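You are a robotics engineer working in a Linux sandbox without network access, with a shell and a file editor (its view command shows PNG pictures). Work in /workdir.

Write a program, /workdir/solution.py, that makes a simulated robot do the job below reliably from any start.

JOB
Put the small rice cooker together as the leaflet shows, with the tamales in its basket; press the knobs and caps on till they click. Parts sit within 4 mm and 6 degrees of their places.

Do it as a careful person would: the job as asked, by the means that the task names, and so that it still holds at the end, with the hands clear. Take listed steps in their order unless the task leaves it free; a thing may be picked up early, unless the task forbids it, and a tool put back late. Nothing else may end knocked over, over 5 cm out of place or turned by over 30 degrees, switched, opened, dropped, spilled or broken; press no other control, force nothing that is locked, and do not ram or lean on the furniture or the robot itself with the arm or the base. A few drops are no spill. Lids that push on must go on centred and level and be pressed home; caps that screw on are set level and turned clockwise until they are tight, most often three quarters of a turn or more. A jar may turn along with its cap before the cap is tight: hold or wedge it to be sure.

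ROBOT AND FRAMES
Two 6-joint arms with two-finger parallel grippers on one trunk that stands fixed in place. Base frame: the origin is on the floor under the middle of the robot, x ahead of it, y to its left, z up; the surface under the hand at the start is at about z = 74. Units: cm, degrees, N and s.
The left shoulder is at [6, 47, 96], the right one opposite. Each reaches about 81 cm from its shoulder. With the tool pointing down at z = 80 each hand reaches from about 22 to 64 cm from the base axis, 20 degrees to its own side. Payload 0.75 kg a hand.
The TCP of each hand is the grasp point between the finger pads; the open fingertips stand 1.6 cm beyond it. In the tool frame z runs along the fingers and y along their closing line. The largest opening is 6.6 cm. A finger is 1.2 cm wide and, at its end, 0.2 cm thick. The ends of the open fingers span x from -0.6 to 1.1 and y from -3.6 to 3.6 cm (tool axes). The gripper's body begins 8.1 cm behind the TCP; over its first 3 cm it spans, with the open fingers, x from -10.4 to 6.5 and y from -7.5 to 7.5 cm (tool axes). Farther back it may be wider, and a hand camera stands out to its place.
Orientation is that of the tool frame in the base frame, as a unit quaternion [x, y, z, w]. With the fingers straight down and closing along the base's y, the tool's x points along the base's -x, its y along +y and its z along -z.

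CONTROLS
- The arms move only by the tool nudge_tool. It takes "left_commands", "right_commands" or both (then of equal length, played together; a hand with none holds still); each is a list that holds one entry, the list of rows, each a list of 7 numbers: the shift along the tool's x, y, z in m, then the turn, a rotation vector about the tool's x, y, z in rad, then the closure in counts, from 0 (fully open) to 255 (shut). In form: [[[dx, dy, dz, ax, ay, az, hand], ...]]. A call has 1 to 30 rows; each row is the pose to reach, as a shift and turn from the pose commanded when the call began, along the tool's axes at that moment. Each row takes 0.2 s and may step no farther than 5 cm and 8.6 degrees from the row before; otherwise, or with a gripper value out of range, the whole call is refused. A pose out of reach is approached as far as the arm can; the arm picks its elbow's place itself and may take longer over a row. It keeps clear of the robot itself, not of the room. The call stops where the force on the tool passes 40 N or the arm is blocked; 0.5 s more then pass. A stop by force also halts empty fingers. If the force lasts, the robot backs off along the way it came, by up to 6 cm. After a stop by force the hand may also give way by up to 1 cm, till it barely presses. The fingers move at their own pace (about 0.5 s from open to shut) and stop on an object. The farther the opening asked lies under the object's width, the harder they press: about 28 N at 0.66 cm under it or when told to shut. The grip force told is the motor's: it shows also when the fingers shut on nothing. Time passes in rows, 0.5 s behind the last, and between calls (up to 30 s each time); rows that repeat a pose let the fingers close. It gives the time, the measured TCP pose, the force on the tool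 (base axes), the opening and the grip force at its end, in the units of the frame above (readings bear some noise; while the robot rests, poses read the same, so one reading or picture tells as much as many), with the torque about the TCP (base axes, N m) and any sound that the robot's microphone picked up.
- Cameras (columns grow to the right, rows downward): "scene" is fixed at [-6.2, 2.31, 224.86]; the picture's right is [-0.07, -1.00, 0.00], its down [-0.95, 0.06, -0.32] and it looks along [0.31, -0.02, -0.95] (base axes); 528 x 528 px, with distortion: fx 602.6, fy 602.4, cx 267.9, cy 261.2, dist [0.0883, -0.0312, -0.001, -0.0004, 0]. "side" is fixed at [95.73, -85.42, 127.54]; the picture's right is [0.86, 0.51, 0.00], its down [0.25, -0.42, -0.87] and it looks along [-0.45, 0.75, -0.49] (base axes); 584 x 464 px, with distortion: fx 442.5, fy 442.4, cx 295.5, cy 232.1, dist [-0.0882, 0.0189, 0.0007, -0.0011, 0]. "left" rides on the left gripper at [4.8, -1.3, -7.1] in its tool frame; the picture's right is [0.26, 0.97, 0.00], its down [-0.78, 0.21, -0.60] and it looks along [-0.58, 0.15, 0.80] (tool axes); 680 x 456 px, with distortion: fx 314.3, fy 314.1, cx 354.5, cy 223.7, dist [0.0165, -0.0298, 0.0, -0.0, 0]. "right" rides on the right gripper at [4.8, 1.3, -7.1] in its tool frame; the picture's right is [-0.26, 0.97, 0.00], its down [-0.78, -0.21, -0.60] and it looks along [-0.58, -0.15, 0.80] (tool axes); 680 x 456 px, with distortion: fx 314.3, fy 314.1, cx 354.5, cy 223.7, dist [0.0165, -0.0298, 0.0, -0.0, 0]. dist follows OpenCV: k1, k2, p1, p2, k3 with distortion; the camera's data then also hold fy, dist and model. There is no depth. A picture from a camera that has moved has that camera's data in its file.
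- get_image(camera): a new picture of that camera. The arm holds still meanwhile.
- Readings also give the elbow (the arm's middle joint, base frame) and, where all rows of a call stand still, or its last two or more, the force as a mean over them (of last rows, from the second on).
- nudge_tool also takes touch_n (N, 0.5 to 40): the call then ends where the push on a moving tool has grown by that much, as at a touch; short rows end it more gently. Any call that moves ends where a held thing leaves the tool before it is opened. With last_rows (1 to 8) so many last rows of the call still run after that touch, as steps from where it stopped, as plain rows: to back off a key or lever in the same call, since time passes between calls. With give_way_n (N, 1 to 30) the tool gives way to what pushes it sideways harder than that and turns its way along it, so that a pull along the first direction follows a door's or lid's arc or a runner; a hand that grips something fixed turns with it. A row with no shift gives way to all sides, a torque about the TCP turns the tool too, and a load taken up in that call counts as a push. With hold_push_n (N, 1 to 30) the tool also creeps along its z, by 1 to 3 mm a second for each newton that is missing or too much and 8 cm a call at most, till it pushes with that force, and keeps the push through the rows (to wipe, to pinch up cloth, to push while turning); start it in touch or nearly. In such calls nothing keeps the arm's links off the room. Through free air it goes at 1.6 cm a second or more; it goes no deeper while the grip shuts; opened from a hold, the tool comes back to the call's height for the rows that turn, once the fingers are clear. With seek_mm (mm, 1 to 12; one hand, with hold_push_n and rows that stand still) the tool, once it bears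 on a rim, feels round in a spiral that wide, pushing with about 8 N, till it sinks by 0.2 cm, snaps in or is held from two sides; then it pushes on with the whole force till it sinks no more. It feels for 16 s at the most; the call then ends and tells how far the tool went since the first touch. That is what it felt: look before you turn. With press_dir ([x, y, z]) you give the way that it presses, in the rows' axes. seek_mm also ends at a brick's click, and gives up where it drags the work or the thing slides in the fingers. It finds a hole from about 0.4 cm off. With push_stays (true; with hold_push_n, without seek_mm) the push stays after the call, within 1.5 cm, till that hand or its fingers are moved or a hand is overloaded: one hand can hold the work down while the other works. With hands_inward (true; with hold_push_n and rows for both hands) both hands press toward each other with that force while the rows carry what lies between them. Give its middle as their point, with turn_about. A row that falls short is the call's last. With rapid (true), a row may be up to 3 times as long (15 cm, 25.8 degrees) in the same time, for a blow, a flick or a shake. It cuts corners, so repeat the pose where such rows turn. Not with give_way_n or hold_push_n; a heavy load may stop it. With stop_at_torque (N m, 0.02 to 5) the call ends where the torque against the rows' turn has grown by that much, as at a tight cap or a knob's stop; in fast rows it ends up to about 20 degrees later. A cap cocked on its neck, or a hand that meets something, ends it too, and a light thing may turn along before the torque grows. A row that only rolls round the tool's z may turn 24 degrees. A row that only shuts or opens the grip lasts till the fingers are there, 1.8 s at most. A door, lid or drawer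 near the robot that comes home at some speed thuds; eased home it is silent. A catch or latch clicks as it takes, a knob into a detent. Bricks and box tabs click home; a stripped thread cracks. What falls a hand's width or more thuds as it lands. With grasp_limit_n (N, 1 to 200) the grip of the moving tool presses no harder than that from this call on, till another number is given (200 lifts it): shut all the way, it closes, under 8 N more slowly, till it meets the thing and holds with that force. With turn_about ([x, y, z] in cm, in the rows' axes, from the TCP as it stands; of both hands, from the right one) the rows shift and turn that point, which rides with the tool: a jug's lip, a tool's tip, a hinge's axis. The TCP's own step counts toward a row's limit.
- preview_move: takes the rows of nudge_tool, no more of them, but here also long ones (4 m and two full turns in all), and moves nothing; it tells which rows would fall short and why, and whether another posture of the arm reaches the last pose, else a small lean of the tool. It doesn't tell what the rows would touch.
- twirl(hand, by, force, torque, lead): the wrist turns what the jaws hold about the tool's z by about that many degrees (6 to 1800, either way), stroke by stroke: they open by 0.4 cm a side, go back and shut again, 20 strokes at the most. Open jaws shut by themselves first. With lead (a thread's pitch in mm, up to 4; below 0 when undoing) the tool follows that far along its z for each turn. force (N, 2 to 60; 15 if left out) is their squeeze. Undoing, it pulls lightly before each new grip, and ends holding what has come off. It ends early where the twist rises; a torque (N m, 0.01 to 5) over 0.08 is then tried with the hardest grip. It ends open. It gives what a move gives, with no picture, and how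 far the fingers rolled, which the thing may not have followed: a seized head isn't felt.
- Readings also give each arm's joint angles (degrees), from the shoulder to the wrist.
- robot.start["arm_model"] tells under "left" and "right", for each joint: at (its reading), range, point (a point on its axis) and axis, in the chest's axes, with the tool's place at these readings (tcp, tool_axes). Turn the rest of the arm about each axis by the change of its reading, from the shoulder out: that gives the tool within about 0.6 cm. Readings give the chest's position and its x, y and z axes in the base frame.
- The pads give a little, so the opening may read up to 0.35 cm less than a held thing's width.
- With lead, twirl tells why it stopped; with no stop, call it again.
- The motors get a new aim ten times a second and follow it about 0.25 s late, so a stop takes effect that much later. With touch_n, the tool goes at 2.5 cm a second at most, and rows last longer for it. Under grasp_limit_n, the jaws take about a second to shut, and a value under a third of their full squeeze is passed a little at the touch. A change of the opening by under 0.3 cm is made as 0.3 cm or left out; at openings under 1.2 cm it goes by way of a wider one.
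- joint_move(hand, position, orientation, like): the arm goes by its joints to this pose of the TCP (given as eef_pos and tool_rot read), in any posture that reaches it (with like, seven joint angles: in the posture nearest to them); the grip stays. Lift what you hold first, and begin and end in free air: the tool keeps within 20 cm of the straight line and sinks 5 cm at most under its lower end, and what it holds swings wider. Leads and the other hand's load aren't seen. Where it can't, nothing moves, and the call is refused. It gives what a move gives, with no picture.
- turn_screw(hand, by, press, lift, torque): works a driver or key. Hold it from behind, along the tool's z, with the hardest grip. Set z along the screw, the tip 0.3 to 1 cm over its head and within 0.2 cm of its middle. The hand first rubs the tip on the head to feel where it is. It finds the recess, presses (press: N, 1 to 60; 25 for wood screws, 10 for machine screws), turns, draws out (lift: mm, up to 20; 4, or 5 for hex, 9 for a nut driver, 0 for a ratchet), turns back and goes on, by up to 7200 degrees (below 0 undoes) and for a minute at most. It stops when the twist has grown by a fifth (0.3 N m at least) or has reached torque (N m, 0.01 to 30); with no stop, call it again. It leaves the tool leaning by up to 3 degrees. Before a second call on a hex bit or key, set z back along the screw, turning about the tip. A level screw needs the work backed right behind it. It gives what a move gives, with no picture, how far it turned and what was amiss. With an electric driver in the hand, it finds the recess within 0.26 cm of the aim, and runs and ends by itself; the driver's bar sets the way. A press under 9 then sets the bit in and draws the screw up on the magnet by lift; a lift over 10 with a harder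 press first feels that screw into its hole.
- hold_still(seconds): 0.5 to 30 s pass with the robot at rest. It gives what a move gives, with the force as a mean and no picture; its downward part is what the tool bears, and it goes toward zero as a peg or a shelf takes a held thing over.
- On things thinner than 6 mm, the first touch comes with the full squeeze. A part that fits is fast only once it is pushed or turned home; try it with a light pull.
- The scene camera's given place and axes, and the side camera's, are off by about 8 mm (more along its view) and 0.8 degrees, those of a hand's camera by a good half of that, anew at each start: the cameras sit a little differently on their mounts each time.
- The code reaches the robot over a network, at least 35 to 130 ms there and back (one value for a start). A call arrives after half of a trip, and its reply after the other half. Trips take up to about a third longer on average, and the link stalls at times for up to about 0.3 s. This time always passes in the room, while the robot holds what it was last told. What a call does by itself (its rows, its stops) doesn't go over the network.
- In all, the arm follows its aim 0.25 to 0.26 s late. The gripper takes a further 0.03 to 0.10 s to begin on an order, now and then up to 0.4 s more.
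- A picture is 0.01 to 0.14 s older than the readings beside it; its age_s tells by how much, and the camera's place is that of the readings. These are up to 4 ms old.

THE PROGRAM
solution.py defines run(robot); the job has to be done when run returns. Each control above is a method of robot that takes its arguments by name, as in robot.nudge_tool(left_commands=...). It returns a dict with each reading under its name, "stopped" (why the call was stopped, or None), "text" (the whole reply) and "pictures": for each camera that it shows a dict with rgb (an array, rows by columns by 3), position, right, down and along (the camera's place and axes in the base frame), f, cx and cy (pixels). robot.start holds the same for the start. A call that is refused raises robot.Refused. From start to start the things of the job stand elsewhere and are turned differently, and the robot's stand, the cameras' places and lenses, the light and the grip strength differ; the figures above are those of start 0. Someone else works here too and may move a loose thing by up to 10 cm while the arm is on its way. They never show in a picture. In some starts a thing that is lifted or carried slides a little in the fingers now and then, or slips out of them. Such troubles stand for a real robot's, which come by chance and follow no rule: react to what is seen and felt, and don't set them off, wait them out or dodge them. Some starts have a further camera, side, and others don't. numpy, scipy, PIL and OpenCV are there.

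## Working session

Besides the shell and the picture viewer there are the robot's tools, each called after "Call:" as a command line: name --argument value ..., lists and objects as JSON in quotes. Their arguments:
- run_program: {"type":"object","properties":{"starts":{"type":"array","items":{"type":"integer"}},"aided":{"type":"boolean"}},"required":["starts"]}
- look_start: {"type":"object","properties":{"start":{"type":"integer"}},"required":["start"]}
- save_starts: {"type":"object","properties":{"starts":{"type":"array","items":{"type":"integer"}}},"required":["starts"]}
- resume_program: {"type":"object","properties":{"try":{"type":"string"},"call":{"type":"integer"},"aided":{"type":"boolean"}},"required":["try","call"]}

Start 0 reads:
t: 0.0
left_eef_pos: [37.33, 18.98, 102.76]
left_tool_rot: [0.0, 1.0, 0.004, -0.004]
left_contact_force: [0.3, -0.2, -0.4]
left_torque: [0.01, 0.01, -0.04]
left_opening: 6.59
left_finger_force: 0.0
left_joint angles: [41.8, 12.5, 0.0, 79.9, 0.0, 88.3, 41.8]
left_elbow: [15.18, 38.8, 123.98]
right_eef_pos: [33.49, -11.39, 98.58]
right_tool_rot: [-0.002, 1.0, -0.005, -0.003]
right_contact_force: [-1.2, -0.2, -0.1]
right_torque: [0.03, -0.01, -0.01]
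right_opening: 6.59
right_finger_force: 0.3
right_joint angles: [52.4, 19.1, 0.0, 78.2, -0.1, 83.3, 52.2]
right_elbow: [15.39, -34.79, 122.4]
chest position: [0.01, 0.01, 96.01]
chest axes: [[1.0, 0.0004, 0.0], [-0.0004, 1.0, 0.0], [0.0, 0.0, 1.0]]
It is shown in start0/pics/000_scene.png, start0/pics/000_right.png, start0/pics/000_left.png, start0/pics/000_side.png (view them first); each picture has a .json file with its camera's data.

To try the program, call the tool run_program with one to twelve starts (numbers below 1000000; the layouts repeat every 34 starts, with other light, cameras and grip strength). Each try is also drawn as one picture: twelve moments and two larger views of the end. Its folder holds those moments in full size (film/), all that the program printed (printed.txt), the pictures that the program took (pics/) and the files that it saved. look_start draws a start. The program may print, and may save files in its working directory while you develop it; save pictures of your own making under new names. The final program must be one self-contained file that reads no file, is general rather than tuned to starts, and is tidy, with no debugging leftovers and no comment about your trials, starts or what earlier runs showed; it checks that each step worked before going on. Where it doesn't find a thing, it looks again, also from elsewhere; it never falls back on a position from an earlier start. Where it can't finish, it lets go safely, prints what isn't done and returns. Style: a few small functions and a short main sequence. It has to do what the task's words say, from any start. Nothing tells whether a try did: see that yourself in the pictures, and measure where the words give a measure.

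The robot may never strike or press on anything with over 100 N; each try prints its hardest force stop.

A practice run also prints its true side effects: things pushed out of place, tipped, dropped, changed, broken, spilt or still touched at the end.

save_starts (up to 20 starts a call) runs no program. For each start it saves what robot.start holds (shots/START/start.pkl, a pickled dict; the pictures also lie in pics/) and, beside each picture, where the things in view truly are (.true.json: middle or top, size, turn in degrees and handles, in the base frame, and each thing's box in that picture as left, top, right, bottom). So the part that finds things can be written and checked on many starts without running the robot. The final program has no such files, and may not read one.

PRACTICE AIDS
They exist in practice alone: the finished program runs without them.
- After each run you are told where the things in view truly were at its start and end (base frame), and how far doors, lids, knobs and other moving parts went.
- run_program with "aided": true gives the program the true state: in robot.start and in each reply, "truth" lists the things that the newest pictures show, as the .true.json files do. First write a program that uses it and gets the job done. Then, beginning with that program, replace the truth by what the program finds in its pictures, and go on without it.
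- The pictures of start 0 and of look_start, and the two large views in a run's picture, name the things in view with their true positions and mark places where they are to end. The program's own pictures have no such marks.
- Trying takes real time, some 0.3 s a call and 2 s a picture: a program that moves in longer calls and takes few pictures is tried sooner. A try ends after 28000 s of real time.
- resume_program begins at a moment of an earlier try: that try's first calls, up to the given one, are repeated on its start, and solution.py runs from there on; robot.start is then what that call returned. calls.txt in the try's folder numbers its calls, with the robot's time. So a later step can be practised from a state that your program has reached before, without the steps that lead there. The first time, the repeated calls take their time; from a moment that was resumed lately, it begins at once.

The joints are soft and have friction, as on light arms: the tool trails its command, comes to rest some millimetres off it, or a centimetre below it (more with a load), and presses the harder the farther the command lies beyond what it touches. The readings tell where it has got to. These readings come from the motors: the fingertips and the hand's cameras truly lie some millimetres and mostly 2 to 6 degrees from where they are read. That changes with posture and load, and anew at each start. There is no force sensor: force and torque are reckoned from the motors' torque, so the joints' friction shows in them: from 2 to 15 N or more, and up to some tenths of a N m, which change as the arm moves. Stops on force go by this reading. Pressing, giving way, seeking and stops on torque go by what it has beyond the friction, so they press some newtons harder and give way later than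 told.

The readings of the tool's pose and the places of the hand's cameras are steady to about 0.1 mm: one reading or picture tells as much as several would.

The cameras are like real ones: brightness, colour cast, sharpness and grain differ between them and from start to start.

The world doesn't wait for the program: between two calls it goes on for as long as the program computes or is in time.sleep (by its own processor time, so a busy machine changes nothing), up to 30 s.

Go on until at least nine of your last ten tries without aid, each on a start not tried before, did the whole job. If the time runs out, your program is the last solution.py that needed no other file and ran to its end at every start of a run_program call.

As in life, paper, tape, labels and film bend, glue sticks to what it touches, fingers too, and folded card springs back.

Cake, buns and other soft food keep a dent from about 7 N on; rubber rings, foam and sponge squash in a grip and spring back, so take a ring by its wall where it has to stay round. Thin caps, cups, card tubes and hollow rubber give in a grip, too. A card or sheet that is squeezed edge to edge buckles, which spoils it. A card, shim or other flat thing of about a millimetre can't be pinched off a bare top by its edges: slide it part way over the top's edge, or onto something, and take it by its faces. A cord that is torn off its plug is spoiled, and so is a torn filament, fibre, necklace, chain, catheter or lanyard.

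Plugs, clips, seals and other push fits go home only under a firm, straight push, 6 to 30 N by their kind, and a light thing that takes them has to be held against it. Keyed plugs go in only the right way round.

```bash
cd /workdir; ls -laR . | head -60; cat start0/pics/*.json
```

```text
.:
total 16
drwxr-xr-x  4 agent agent 4096 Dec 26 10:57 .
drwxr-xr-x 22 root  root  4096 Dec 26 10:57 ..
drwxr-xr-x  2 agent agent 4096 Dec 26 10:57 pics
drwxr-xr-x  3 agent agent 4096 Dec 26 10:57 start0

./pics:
total 8
drwxr-xr-x 2 agent agent 4096 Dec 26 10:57 .
drwxr-xr-x 4 agent agent 4096 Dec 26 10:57 ..

./start0:
total 12
drwxr-xr-x 3 agent agent 4096 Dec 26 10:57 .
drwxr-xr-x 4 agent agent 4096 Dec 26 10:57 ..
drwxr-xr-x 2 agent agent 4096 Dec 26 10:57 pics

./start0/pics:
total 1644
drwxr-xr-x 2 agent agent   4096 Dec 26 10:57 .
drwxr-xr-x 3 agent agent   4096 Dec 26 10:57 ..
-rw-r--r-- 1 agent agent    269 Jan  1  1970 000_left.json
-rw-r--r-- 1 agent agent 409546 Jan  1  1970 000_left.png
-rw-r--r-- 1 agent agent    271 Jan  1  1970 000_right.json
-rw-r--r-- 1 agent agent 441929 Jan  1  1970 000_right.png
-rw-r--r-- 1 agent agent    273 Jan  1  1970 000_scene.json
-rw-r--r-- 1 agent agent 438803 Jan  1  1970 000_scene.png
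-rw-r--r-- 1 agent agent    272 Jan  1  1970 000_side.json
-rw-r--r-- 1 agent agent 364356 Jan  1  1970 000_side.png
{"position": [32.55, 17.62, 109.82], "right": [-0.2554, 0.9667, 0.0108], "down": [0.7815, 0.1999, 0.5912], "along": [0.5693, 0.1594, -0.8065], "f": 314.3, "cx": 354.5, "cy": 223.7, "fy": 314.1, "dist": [0.0165, -0.0298, 0.0, -0.0, 0], "model": "radial", "age_s": 0.098}{"position": [28.72, -10.02, 105.74], "right": [0.253, 0.9674, -0.0105], "down": [0.7797, -0.1974, 0.5942], "along": [0.5727, -0.1586, -0.8043], "f": 314.3, "cx": 354.5, "cy": 223.7, "fy": 314.1, "dist": [0.0165, -0.0298, 0.0, -0.0, 0], "model": "radial", "age_s": 0.102}{"position": [-6.2, 2.31, 224.86], "right": [-0.0659, -0.9978, 0.0], "down": [-0.9469, 0.0625, -0.3153], "along": [0.3146, -0.0208, -0.949], "f": 602.6, "cx": 267.9, "cy": 261.2, "fy": 602.4, "dist": [0.0883, -0.0312, -0.001, -0.0004, 0], "model": "radial", "age_s": 0.116}{"position": [95.73, -85.42, 127.54], "right": [0.858, 0.5137, 0.0], "down": [0.2533, -0.4231, -0.87], "along": [-0.4469, 0.7464, -0.4931], "f": 442.5, "cx": 295.5, "cy": 232.1, "fy": 442.4, "dist": [-0.0882, 0.0189, 0.0007, -0.0011, 0], "model": "radial", "age_s": 0.117}
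```

View /workdir/start0/pics/000_scene.png

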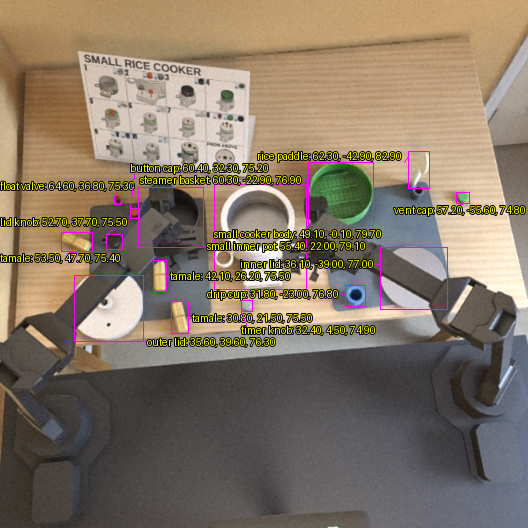

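View /workdir/start0/pics/000_right.png

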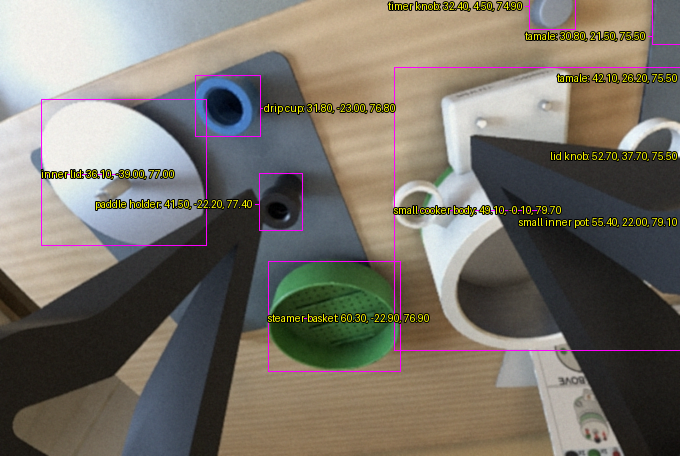

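View /workdir/start0/pics/000_left.png

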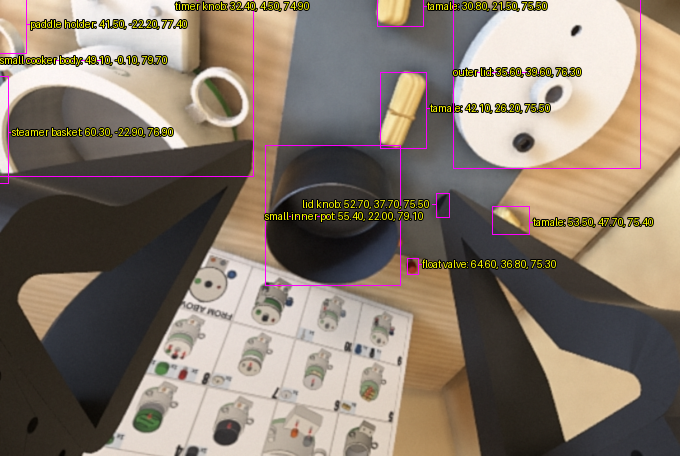

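View /workdir/start0/pics/000_side.png

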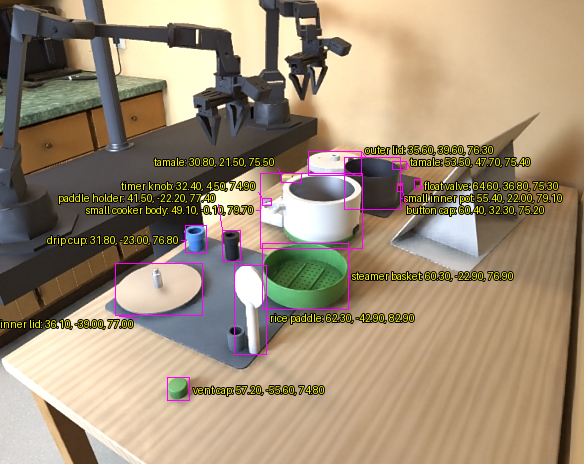

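Call:
save_starts --starts '[0,1,2,3,4,5,6,7,8,9,10,11,12,13,14,15,16,17,18,19]'

```text
shots/0: start.pkl, pics/000_scene.true.json, pics/000_right.true.json, pics/000_left.true.json, pics/000_side.true.json
shots/1: start.pkl, pics/000_scene.true.json, pics/000_right.true.json, pics/000_left.true.json, pics/000_side.true.json
shots/2: start.pkl, pics/000_scene.true.json, pics/000_right.true.json, pics/000_left.true.json, pics/000_side.true.json
shots/3: start.pkl, pics/000_scene.true.json, pics/000_right.true.json, pics/000_left.true.json, pics/000_side.true.json
shots/4: start.pkl, pics/000_scene.true.json, pics/000_right.true.json, pics/000_left.true.json, pics/000_side.true.json
shots/5: start.pkl, pics/000_scene.true.json, pics/000_right.true.json, pics/000_left.true.json, pics/000_side.true.json
shots/6: start.pkl, pics/000_scene.true.json, pics/000_right.true.json, pics/000_left.true.json, pics/000_side.true.json
shots/7: start.pkl, pics/000_scene.true.json, pics/000_right.true.json, pics/000_left.true.json, pics/000_side.true.json
shots/8: start.pkl, pics/000_scene.true.json, pics/000_right.true.json, pics/000_left.true.json, pics/000_side.true.json
shots/9: start.pkl, pics/000_scene.true.json, pics/000_right.true.json, pics/000_left.true.json, pics/000_side.true.json
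shots/10: start.pkl, pics/000_scene.true.json, pics/000_right.true.json, pics/000_left.true.json, pics/000_side.true.json
shots/11: start.pkl, pics/000_scene.true.json, pics/000_right.true.json, pics/000_left.true.json, pics/000_side.true.json
shots/12: start.pkl, pics/000_scene.true.json, pics/000_right.true.json, pics/000_left.true.json, pics/000_side.true.json
shots/13: start.pkl, pics/000_scene.true.json, pics/000_right.true.json, pics/000_left.true.json, pics/000_side.true.json
shots/14: start.pkl, pics/000_scene.true.json, pics/000_right.true.json, pics/000_left.true.json, pics/000_side.true.json
shots/15: start.pkl, pics/000_scene.true.json, pics/000_right.true.json, pics/000_left.true.json, pics/000_side.true.json
shots/16: start.pkl, pics/000_scene.true.json, pics/000_right.true.json, pics/000_left.true.json, pics/000_side.true.json
shots/17: start.pkl, pics/000_scene.true.json, pics/000_right.true.json, pics/000_left.true.json, pics/000_side.true.json
shots/18: start.pkl, pics/000_scene.true.json, pics/000_right.true.json, pics/000_left.true.json, pics/000_side.true.json
shots/19: start.pkl, pics/000_scene.true.json, pics/000_right.true.json, pics/000_left.true.json, pics/000_side.true.json
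```

```bash
cd /workdir; nproc; free -g; python3 -V; python3 -c "import cv2, numpy, scipy; print(cv2.__version__, numpy.__version__, scipy.__version__)"; pip list 2>/dev/null; which gcc g++
```

```text
2
               total        used        free      shared  buff/cache   available
Mem:               3           0           3           0           0           3
Swap:              0           0           0
Python 3.13.15
4.12.0 2.3.5 1.16.1which: no gcc in (/usr/local/sbin:/usr/local/bin:/usr/sbin:/usr/bin:/sbin:/bin)
which: no g++ in (/usr/local/sbin:/usr/local/bin:/usr/sbin:/usr/bin:/sbin:/bin)
```

Call:
save_starts --starts '[20,21,22,23,24,25,26,27,28,29,30,31,32,33]'

```text
shots/20: start.pkl, pics/000_scene.true.json, pics/000_right.true.json, pics/000_left.true.json, pics/000_side.true.json
shots/21: start.pkl, pics/000_scene.true.json, pics/000_right.true.json, pics/000_left.true.json, pics/000_side.true.json
shots/22: start.pkl, pics/000_scene.true.json, pics/000_right.true.json, pics/000_left.true.json, pics/000_side.true.json
shots/23: start.pkl, pics/000_scene.true.json, pics/000_right.true.json, pics/000_left.true.json, pics/000_side.true.json
shots/24: start.pkl, pics/000_scene.true.json, pics/000_right.true.json, pics/000_left.true.json, pics/000_side.true.json
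shots/25: start.pkl, pics/000_scene.true.json, pics/000_right.true.json, pics/000_left.true.json, pics/000_side.true.json
shots/26: start.pkl, pics/000_scene.true.json, pics/000_right.true.json, pics/000_left.true.json, pics/000_side.true.json
shots/27: start.pkl, pics/000_scene.true.json, pics/000_right.true.json, pics/000_left.true.json, pics/000_side.true.json
shots/28: start.pkl, pics/000_scene.true.json, pics/000_right.true.json, pics/000_left.true.json, pics/000_side.true.json
shots/29: start.pkl, pics/000_scene.true.json, pics/000_right.true.json, pics/000_left.true.json, pics/000_side.true.json
shots/30: start.pkl, pics/000_scene.true.json, pics/000_right.true.json, pics/000_left.true.json, pics/000_side.true.json
shots/31: start.pkl, pics/000_scene.true.json, pics/000_right.true.json, pics/000_left.true.json, pics/000_side.true.json
shots/32: start.pkl, pics/000_scene.true.json, pics/000_right.true.json, pics/000_left.true.json, pics/000_side.true.json
shots/33: start.pkl, pics/000_scene.true.json, pics/000_right.true.json, pics/000_left.true.json, pics/000_side.true.json
```

```bash
cd /workdir; ls -R shots/0; cat shots/0/pics/000_scene.true.json; python3 -c "
import pickle
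s=pickle.load(open('shots/0/start.pkl','rb'))
for k,v in s.items():
    if k=='pictures':
        for c,p in v.items(): print(c,{a:(b.shape if hasattr(b,'shape') else b) for a,b in p.items()})
    else: print(k,':',v)
"
```

```text
shots/0:
pics
start.pkl

shots/0/pics:
000_left.json
000_left.png
000_left.true.json
000_right.json
000_right.png
000_right.true.json
000_scene.json
000_scene.png
000_scene.true.json
000_side.json
000_side.png
000_side.true.json
{"time_s": 0.0, "things": [{"name": "small cooker body", "centre": [49.1, -0.1, 79.7], "size": [23.1, 24.6, 11.5], "yaw": -90.0, "tilt": 0, "foot_top_z": [74.0, 85.5], "box": [214, 184, 306, 289]}, {"name": "small inner pot", "centre": [55.4, 22.0, 79.1], "size": [15.1, 15.1, 9.4], "yaw": -90.0, "tilt": 0, "foot_top_z": [74.4, 83.8], "box": [138, 187, 203, 247]}, {"name": "steamer basket", "centre": [60.3, -22.9, 76.9], "size": [16.8, 16.8, 5.0], "yaw": 95.0, "tilt": 0, "foot_top_z": [74.4, 79.4], "box": [308, 162, 373, 225]}, {"name": "tamale", "centre": [30.8, 21.5, 75.5], "size": [8.0, 2.8, 2.3], "yaw": -170.0, "tilt": 6, "foot_top_z": [73.9, 77.1], "box": [171, 301, 188, 333]}, {"name": "tamale", "centre": [53.5, 47.7, 75.4], "size": [8.0, 2.8, 2.3], "yaw": 60.0, "tilt": 3, "foot_top_z": [74.0, 76.8], "box": [61, 232, 92, 251]}, {"name": "tamale", "centre": [42.1, 26.2, 75.5], "size": [8.0, 2.8, 2.3], "yaw": -180.0, "tilt": 0, "foot_top_z": [74.4, 76.7], "box": [153, 260, 166, 291]}, {"name": "inner lid", "centre": [36.1, -39.0, 77.0], "size": [16.8, 16.8, 5.2], "yaw": 38.0, "tilt": 0, "foot_top_z": [74.4, 79.6], "box": [380, 247, 447, 309]}, {"name": "outer lid", "centre": [35.6, 39.6, 76.3], "size": [17.9, 17.9, 4.0], "yaw": 6.0, "tilt": 2, "foot_top_z": [73.9, 78.8], "box": [74, 275, 143, 341]}, {"name": "float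 valve", "centre": [64.6, 36.8, 75.3], "size": [1.6, 1.6, 2.7], "yaw": -113.0, "tilt": 0, "foot_top_z": [74.0, 76.7], "box": [114, 195, 121, 204]}, {"name": "drip cup", "centre": [31.8, -23.0, 76.8], "size": [4.6, 4.6, 4.8], "yaw": 86.0, "tilt": 0, "foot_top_z": [74.4, 79.2], "box": [345, 285, 365, 306]}, {"name": "paddle holder", "centre": [41.5, -22.2, 77.4], "size": [4.0, 4.0, 6.1], "yaw": -91.0, "tilt": 0, "foot_top_z": [74.4, 80.5]}, {"name": "rice paddle", "centre": [62.3, -42.9, 82.9], "size": [5.2, 1.8, 17.0], "yaw": -174.0, "tilt": 0, "foot_top_z": [74.4, 91.4], "box": [408, 151, 429, 188]}, {"name": "lid knob", "centre": [52.7, 37.7, 75.5], "size": [3.8, 3.8, 2.2], "yaw": -125.0, "tilt": 0, "foot_top_z": [74.4, 76.6], "box": [106, 234, 122, 249]}, {"name": "vent cap", "centre": [57.2, -55.6, 74.8], "size": [2.9, 2.9, 1.7], "yaw": 123.0, "tilt": 0, "foot_top_z": [74.0, 75.7], "box": [456, 192, 469, 203]}, {"name": "timer knob", "centre": [32.4, 4.5, 74.9], "size": [2.7, 2.7, 1.8], "yaw": 115.0, "tilt": 0, "foot_top_z": [74.0, 75.8], "box": [241, 300, 252, 311]}, {"name": "button cap", "centre": [60.4, 32.3, 75.2], "size": [2.1, 2.1, 1.6], "yaw": -88.0, "tilt": 0, "foot_top_z": [74.4, 76.0], "box": [130, 208, 139, 218]}]}stopped : None
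text : t: 0.0
left_eef_pos: [37.33, 18.98, 102.76]
left_tool_rot: [0.0, 1.0, 0.004, -0.004]
left_contact_force: [0.3, -0.2, -0.4]
left_torque: [0.01, 0.01, -0.04]
left_opening: 6.59
left_finger_force: 0.0
left_joint angles: [41.8, 12.5, 0.0, 79.9, 0.0, 88.3, 41.8]
left_elbow: [15.18, 38.8, 123.98]
right_eef_pos: [33.49, -11.39, 98.58]
right_tool_rot: [-0.002, 1.0, -0.005, -0.003]
right_contact_force: [-1.2, -0.2, -0.1]
right_torque: [0.03, -0.01, -0.01]
right_opening: 6.59
right_finger_force: 0.3
right_joint angles: [52.4, 19.1, 0.0, 78.2, -0.1, 83.3, 52.2]
right_elbow: [15.39, -34.79, 122.4]
chest position: [0.01, 0.01, 96.01]
chest axes: [[1.0, 0.0004, 0.0], [-0.0004, 1.0, 0.0], [0.0, 0.0, 1.0]]
t : 0.0
left_eef_pos : [37.33, 18.98, 102.76]
left_tool_rot : [0.0, 1.0, 0.004, -0.004]
left_contact_force : [0.3, -0.2, -0.4]
left_torque : [0.01, 0.01, -0.04]
left_opening : 6.59
left_finger_force : 0.0
left_joint angles : [41.8, 12.5, 0.0, 79.9, 0.0, 88.3, 41.8]
left_elbow : [15.18, 38.8, 123.98]
right_eef_pos : [33.49, -11.39, 98.58]
right_tool_rot : [-0.002, 1.0, -0.005, -0.003]
right_contact_force : [-1.2, -0.2, -0.1]
right_torque : [0.03, -0.01, -0.01]
right_opening : 6.59
right_finger_force : 0.3
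right_joint angles : [52.4, 19.1, 0.0, 78.2, -0.1, 83.3, 52.2]
right_elbow : [15.39, -34.79, 122.4]
chest position : [0.01, 0.01, 96.01]
chest axes : [[1.0, 0.0004, 0.0], [-0.0004, 1.0, 0.0], [0.0, 0.0, 1.0]]
scene {'position': (3,), 'right': (3,), 'down': (3,), 'along': (3,), 'f': 602.6, 'cx': 267.9, 'cy': 261.2, 'fy': 602.4, 'dist': (5,), 'model': 'radial', 'age_s': 0.116, 'rgb': (528, 528, 3)}
right {'position': (3,), 'right': (3,), 'down': (3,), 'along': (3,), 'f': 314.3, 'cx': 354.5, 'cy': 223.7, 'fy': 314.1, 'dist': (5,), 'model': 'radial', 'age_s': 0.102, 'rgb': (456, 680, 3)}
left {'position': (3,), 'right': (3,), 'down': (3,), 'along': (3,), 'f': 314.3, 'cx': 354.5, 'cy': 223.7, 'fy': 314.1, 'dist': (5,), 'model': 'radial', 'age_s': 0.098, 'rgb': (456, 680, 3)}
side {'position': (3,), 'right': (3,), 'down': (3,), 'along': (3,), 'f': 442.5, 'cx': 295.5, 'cy': 232.1, 'fy': 442.4, 'dist': (5,), 'model': 'radial', 'age_s': 0.117, 'rgb': (464, 584, 3)}
arm_model : {'left': {'at': [41.82, 12.51, 0.0, 79.93, 0.01, 88.27, 41.78], 'range': [[-175.0, 175.0], [-104.0, 70.0], [0.0, 0.0], [2.0, 178.0], [-175.0, 175.0], [-105.0, 126.0], [-175.0, 175.0]], 'point': [[6.0, 47.0, -4.8], [6.0, 47.0, 0.0], [6.0, 47.0, 0.0], [15.18, 38.79, 28.0], [30.07, 25.46, 27.15], [37.51, 18.8, 26.72], [37.41, 18.89, 16.25]], 'axis': [[0.0, 0.0, -1.0], [0.6668, 0.7452, 0.0], [0.0, 0.0, 0.0], [0.6668, 0.7452, 0.0], [-0.7445, 0.6662, 0.0426], [0.6668, 0.7452, -0.0002], [0.0094, -0.0082, 0.9999]], 'slides': [False, False, False, False, False, False, False], 'tcp': [37.33, 18.97, 6.75], 'tool_axes': [[-1.0, 0.0, 0.0086], [0.0001, 1.0, 0.0082], [-0.0086, 0.0082, -0.9999]]}, 'right': {'at': [52.38, 19.12, 0.0, 78.24, -0.11, 83.28, 52.15], 'range': [[-175.0, 175.0], [-104.0, 70.0], [0.0, 0.0], [2.0, 178.0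], [-175.0, 175.0], [-105.0, 126.0], [-175.0, 175.0]], 'point': [[6.0, -47.0, -4.81], [6.0, -47.0, 0.0], [6.0, -47.0, 0.0], [15.43, -34.76, 26.39], [27.54, -19.05, 23.83], [33.6, -11.19, 22.55], [33.54, -11.3, 12.08]], 'axis': [[0.0, 0.0, 1.0], [-0.7921, 0.6104, 0.0], [0.0, 0.0, 0.0], [-0.7921, 0.6104, 0.0], [0.6054, 0.7855, -0.1281], [-0.7922, 0.6102, -0.0019], [-0.0054, -0.01, -0.9999]], 'slides': [False, False, False, False, False, False, False], 'tcp': [33.5, -11.39, 2.58], 'tool_axes': [[-1.0, -0.0034, 0.0046], [-0.0034, 0.9999, -0.01], [-0.0046, -0.01, -0.9999]]}}
```

```bash
cd /workdir; mkdir -p v; python3 -c "
import pickle,cv2,numpy as np
ims=[]
for i in range(34):
    s=pickle.load(open(f'shots/{i}/start.pkl','rb'))
    im=s['pictures']['scene']['rgb'][:,:,::-1].copy()
    print(i,im.shape,list(s['pictures']),s['left_eef_pos'],s['right_eef_pos'],s['chest position'],s['pictures']['scene']['position'],s['pictures']['scene']['f'], s['pictures']['left']['f'],s['pictures']['left']['rgb'].shape)
    im=cv2.resize(im,(528,528))
    cv2.putText(im,str(i),(5,500),0,1,(0,255,255),2)
    ims.append(im)
ims+= [ims[0]*0]*2
for k in range(6):
    cv2.imwrite(f'v/m{k}.png',np.vstack([np.hstack(ims[k*6+j*3:k*6+j*3+3]) for j in range(2)]))
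s=pickle.load(open(f'shots/0/start.pkl','rb'))
cv2.imwrite('v/a.png',cv2.resize(s['pictures']['scene']['rgb'][40:360,:,::-1],None,fx=3,fy=3,interpolation=cv2.INTER_CUBIC))
"
```

```text
0 (528, 528, 3) ['scene', 'right', 'left', 'side'] [37.33, 18.98, 102.76] [33.49, -11.39, 98.58] [0.01, 0.01, 96.01] [ -6.2    2.31 224.86] 602.6 314.3 (456, 680, 3)
1 (528, 528, 3) ['scene', 'right', 'left', 'side'] [37.12, 19.33, 103.47] [33.52, -11.38, 102.95] [0.01, 0.01, 96.0] [ 22.65 -14.37 197.11] 479.0 314.3 (456, 680, 3)
2 (528, 528, 3) ['scene', 'right', 'left', 'side'] [36.7, 20.15, 103.05] [33.29, -12.06, 105.21] [-0.01, -0.01, 96.02] [ 12.63   8.59 198.45] 391.1 314.3 (456, 680, 3)
3 (528, 528, 3) ['scene', 'right', 'left', 'side'] [40.96, 24.32, 101.37] [34.41, -8.19, 98.48] [-0.01, 0.01, 95.99] [ 15.41 -18.19 226.55] 585.6 314.3 (456, 680, 3)
4 (528, 528, 3) ['scene', 'right', 'left', 'side'] [32.3, 14.57, 101.83] [34.27, -8.71, 98.56] [0.0, 0.01, 96.0] [ 35.49 -34.73 189.13] 418.1 314.3 (456, 680, 3)
5 (528, 528, 3) ['scene', 'right', 'left', 'side'] [38.07, 17.24, 98.52] [33.33, -11.91, 104.58] [0.01, -0.01, 96.01] [  9.77  -1.74 197.12] 448.3 314.3 (456, 680, 3)
6 (528, 528, 3) ['scene', 'right', 'left', 'side'] [33.06, 25.75, 110.47] [34.95, -5.56, 98.5] [-0.01, 0.0, 95.99] [ 14.69  -2.58 198.66] 426.2 314.3 (456, 680, 3)
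7 (528, 528, 3) ['scene', 'right', 'left', 'side'] [35.13, 22.7, 103.33] [34.23, -8.77, 98.61] [0.01, 0.0, 96.0] [ -2.47  10.55 227.43] 541.6 314.3 (456, 680, 3)
8 (528, 528, 3) ['scene', 'right', 'left', 'side'] [32.09, 14.95, 103.64] [32.13, -14.97, 103.73] [0.01, -0.0, 95.99] [ 58.85  14.22 196.53] 463.6 314.3 (456, 680, 3)
9 (528, 528, 3) ['scene', 'right', 'left', 'side'] [32.1, 15.04, 101.58] [26.97, -10.62, 106.22] [0.01, 0.01, 96.0] [ 11.27  23.04 189.86] 482.9 314.3 (456, 680, 3)
10 (528, 528, 3) ['scene', 'right', 'left', 'side'] [39.54, 25.74, 105.26] [28.45, -5.45, 104.04] [-0.01, 0.0, 96.0] [ 37.98 -16.26 193.93] 410.5 314.3 (456, 680, 3)
11 (528, 528, 3) ['scene', 'right', 'left', 'side'] [31.41, 16.45, 107.79] [33.31, -11.93, 102.54] [-0.0, -0.02, 96.0] [-11.01 -10.92 223.67] 572.8 314.3 (456, 680, 3)
12 (528, 528, 3) ['scene', 'right', 'left', 'side'] [30.02, 18.9, 110.72] [33.63, -11.01, 98.54] [0.0, 0.0, 96.0] [ 19.09 -20.98 193.31] 416.1 314.3 (456, 680, 3)
13 (528, 528, 3) ['scene', 'right', 'left', 'side'] [35.31, 22.47, 101.36] [33.78, -10.65, 98.59] [-0.02, -0.01, 96.02] [ 25.51 -25.2  197.85] 425.4 314.3 (456, 680, 3)
14 (528, 528, 3) ['scene', 'right', 'left', 'side'] [26.31, 12.27, 107.87] [28.44, -5.67, 106.54] [-0.0, 0.01, 96.0] [ 15.92 -18.41 200.26] 416.5 314.3 (456, 680, 3)
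15 (528, 528, 3) ['scene', 'right', 'left', 'side'] [37.58, 18.39, 101.7] [32.11, -15.04, 106.2] [0.0, 0.01, 96.0] [ 18.12  17.38 204.63] 454.1 314.3 (456, 680, 3)
16 (528, 528, 3) ['scene', 'right', 'left', 'side'] [38.53, 27.68, 105.7] [35.21, -3.69, 101.41] [-0.01, -0.01, 96.0] [ 10.73  14.29 194.06] 450.2 314.3 (456, 680, 3)
17 (528, 528, 3) ['scene', 'right', 'left', 'side'] [39.24, 30.02, 104.68] [35.08, -4.82, 101.44] [-0.0, 0.01, 96.01] [  2.24  34.59 223.15] 550.3 314.3 (456, 680, 3)
18 (528, 528, 3) ['scene', 'right', 'left', 'side'] [40.27, 39.75, 107.13] [35.3, -2.29, 98.44] [0.0, 0.0, 95.99] [  2.54 -16.15 225.09] 563.1 314.3 (456, 680, 3)
19 (528, 528, 3) ['scene', 'right', 'left', 'side'] [37.49, 18.55, 98.64] [38.41, -16.48, 98.57] [-0.01, 0.02, 95.99] [ 46.62   3.95 194.48] 450.4 314.3 (456, 680, 3)
20 (528, 528, 3) ['scene', 'right', 'left', 'side'] [37.3, 18.95, 102.34] [31.73, -15.75, 104.55] [0.0, -0.01, 95.98] [ 16.79 -30.69 194.51] 411.9 314.3 (456, 680, 3)
21 (528, 528, 3) ['scene', 'right', 'left', 'side'] [35.87, 21.51, 106.05] [33.89, -10.32, 103.95] [0.02, -0.0, 96.01] [ 16.14  -2.19 199.82] 433.9 314.3 (456, 680, 3)
22 (528, 528, 3) ['scene', 'right', 'left', 'side'] [31.52, 16.23, 106.56] [33.03, -12.81, 104.31] [-0.0, -0.01, 96.0] [ 60.1  -29.58 195.78] 384.2 314.3 (456, 680, 3)
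23 (528, 528, 3) ['scene', 'right', 'left', 'side'] [31.34, 16.59, 111.16] [34.32, -8.52, 100.52] [-0.0, 0.01, 95.99] [ 18.33  -8.59 194.97] 452.7 314.3 (456, 680, 3)
24 (528, 528, 3) ['scene', 'right', 'left', 'side'] [34.2, 24.13, 105.09] [35.18, -3.62, 101.38] [-0.0, -0.0, 96.01] [ 27.67  23.39 193.68] 480.4 314.3 (456, 680, 3)
25 (528, 528, 3) ['scene', 'right', 'left', 'side'] [31.56, 16.21, 108.56] [34.19, -9.21, 103.54] [-0.01, 0.0, 95.98] [-11.75   8.91 224.24] 616.8 314.3 (456, 680, 3)
26 (528, 528, 3) ['scene', 'right', 'left', 'side'] [33.1, 12.65, 105.59] [33.36, -11.84, 98.59] [0.0, -0.0, 95.99] [ 13.57 -36.19 197.74] 447.4 314.3 (456, 680, 3)
27 (528, 528, 3) ['scene', 'right', 'left', 'side'] [31.43, 16.4, 104.67] [33.38, -11.86, 104.92] [-0.01, 0.01, 96.0] [ 23.35  35.45 194.69] 433.4 314.3 (456, 680, 3)
28 (528, 528, 3) ['scene', 'right', 'left', 'side'] [33.34, 12.05, 103.51] [33.39, -11.86, 101.98] [0.01, 0.0, 96.0] [-12.98  -8.27 225.25] 598.3 314.3 (456, 680, 3)
29 (528, 528, 3) ['scene', 'right', 'left', 'side'] [37.18, 19.08, 102.11] [34.53, -7.86, 104.3] [-0.01, -0.02, 95.98] [ 11.66  28.23 190.25] 474.2 314.3 (456, 680, 3)
30 (528, 528, 3) ['scene', 'right', 'left', 'side'] [32.0, 15.16, 101.26] [32.76, -13.45, 101.38] [0.01, -0.02, 96.01] [ -0.95  -3.25 187.73] 435.2 314.3 (456, 680, 3)
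31 (528, 528, 3) ['scene', 'right', 'left', 'side'] [31.76, 15.72, 104.99] [33.71, -10.72, 98.64] [-0.01, -0.01, 96.01] [  2.93 -12.55 227.98] 560.8 314.3 (456, 680, 3)
32 (528, 528, 3) ['scene', 'right', 'left', 'side'] [31.9, 15.34, 106.39] [28.19, -6.71, 104.75] [0.01, -0.01, 96.0] [ 13.57   0.24 198.35] 460.9 314.3 (456, 680, 3)
33 (528, 528, 3) ['scene', 'right', 'left', 'side'] [32.04, 15.11, 101.29] [26.74, -11.32, 108.01] [0.01, -0.0, 95.99] [ 21.99  33.48 188.99] 426.7 314.3 (456, 680, 3)
```

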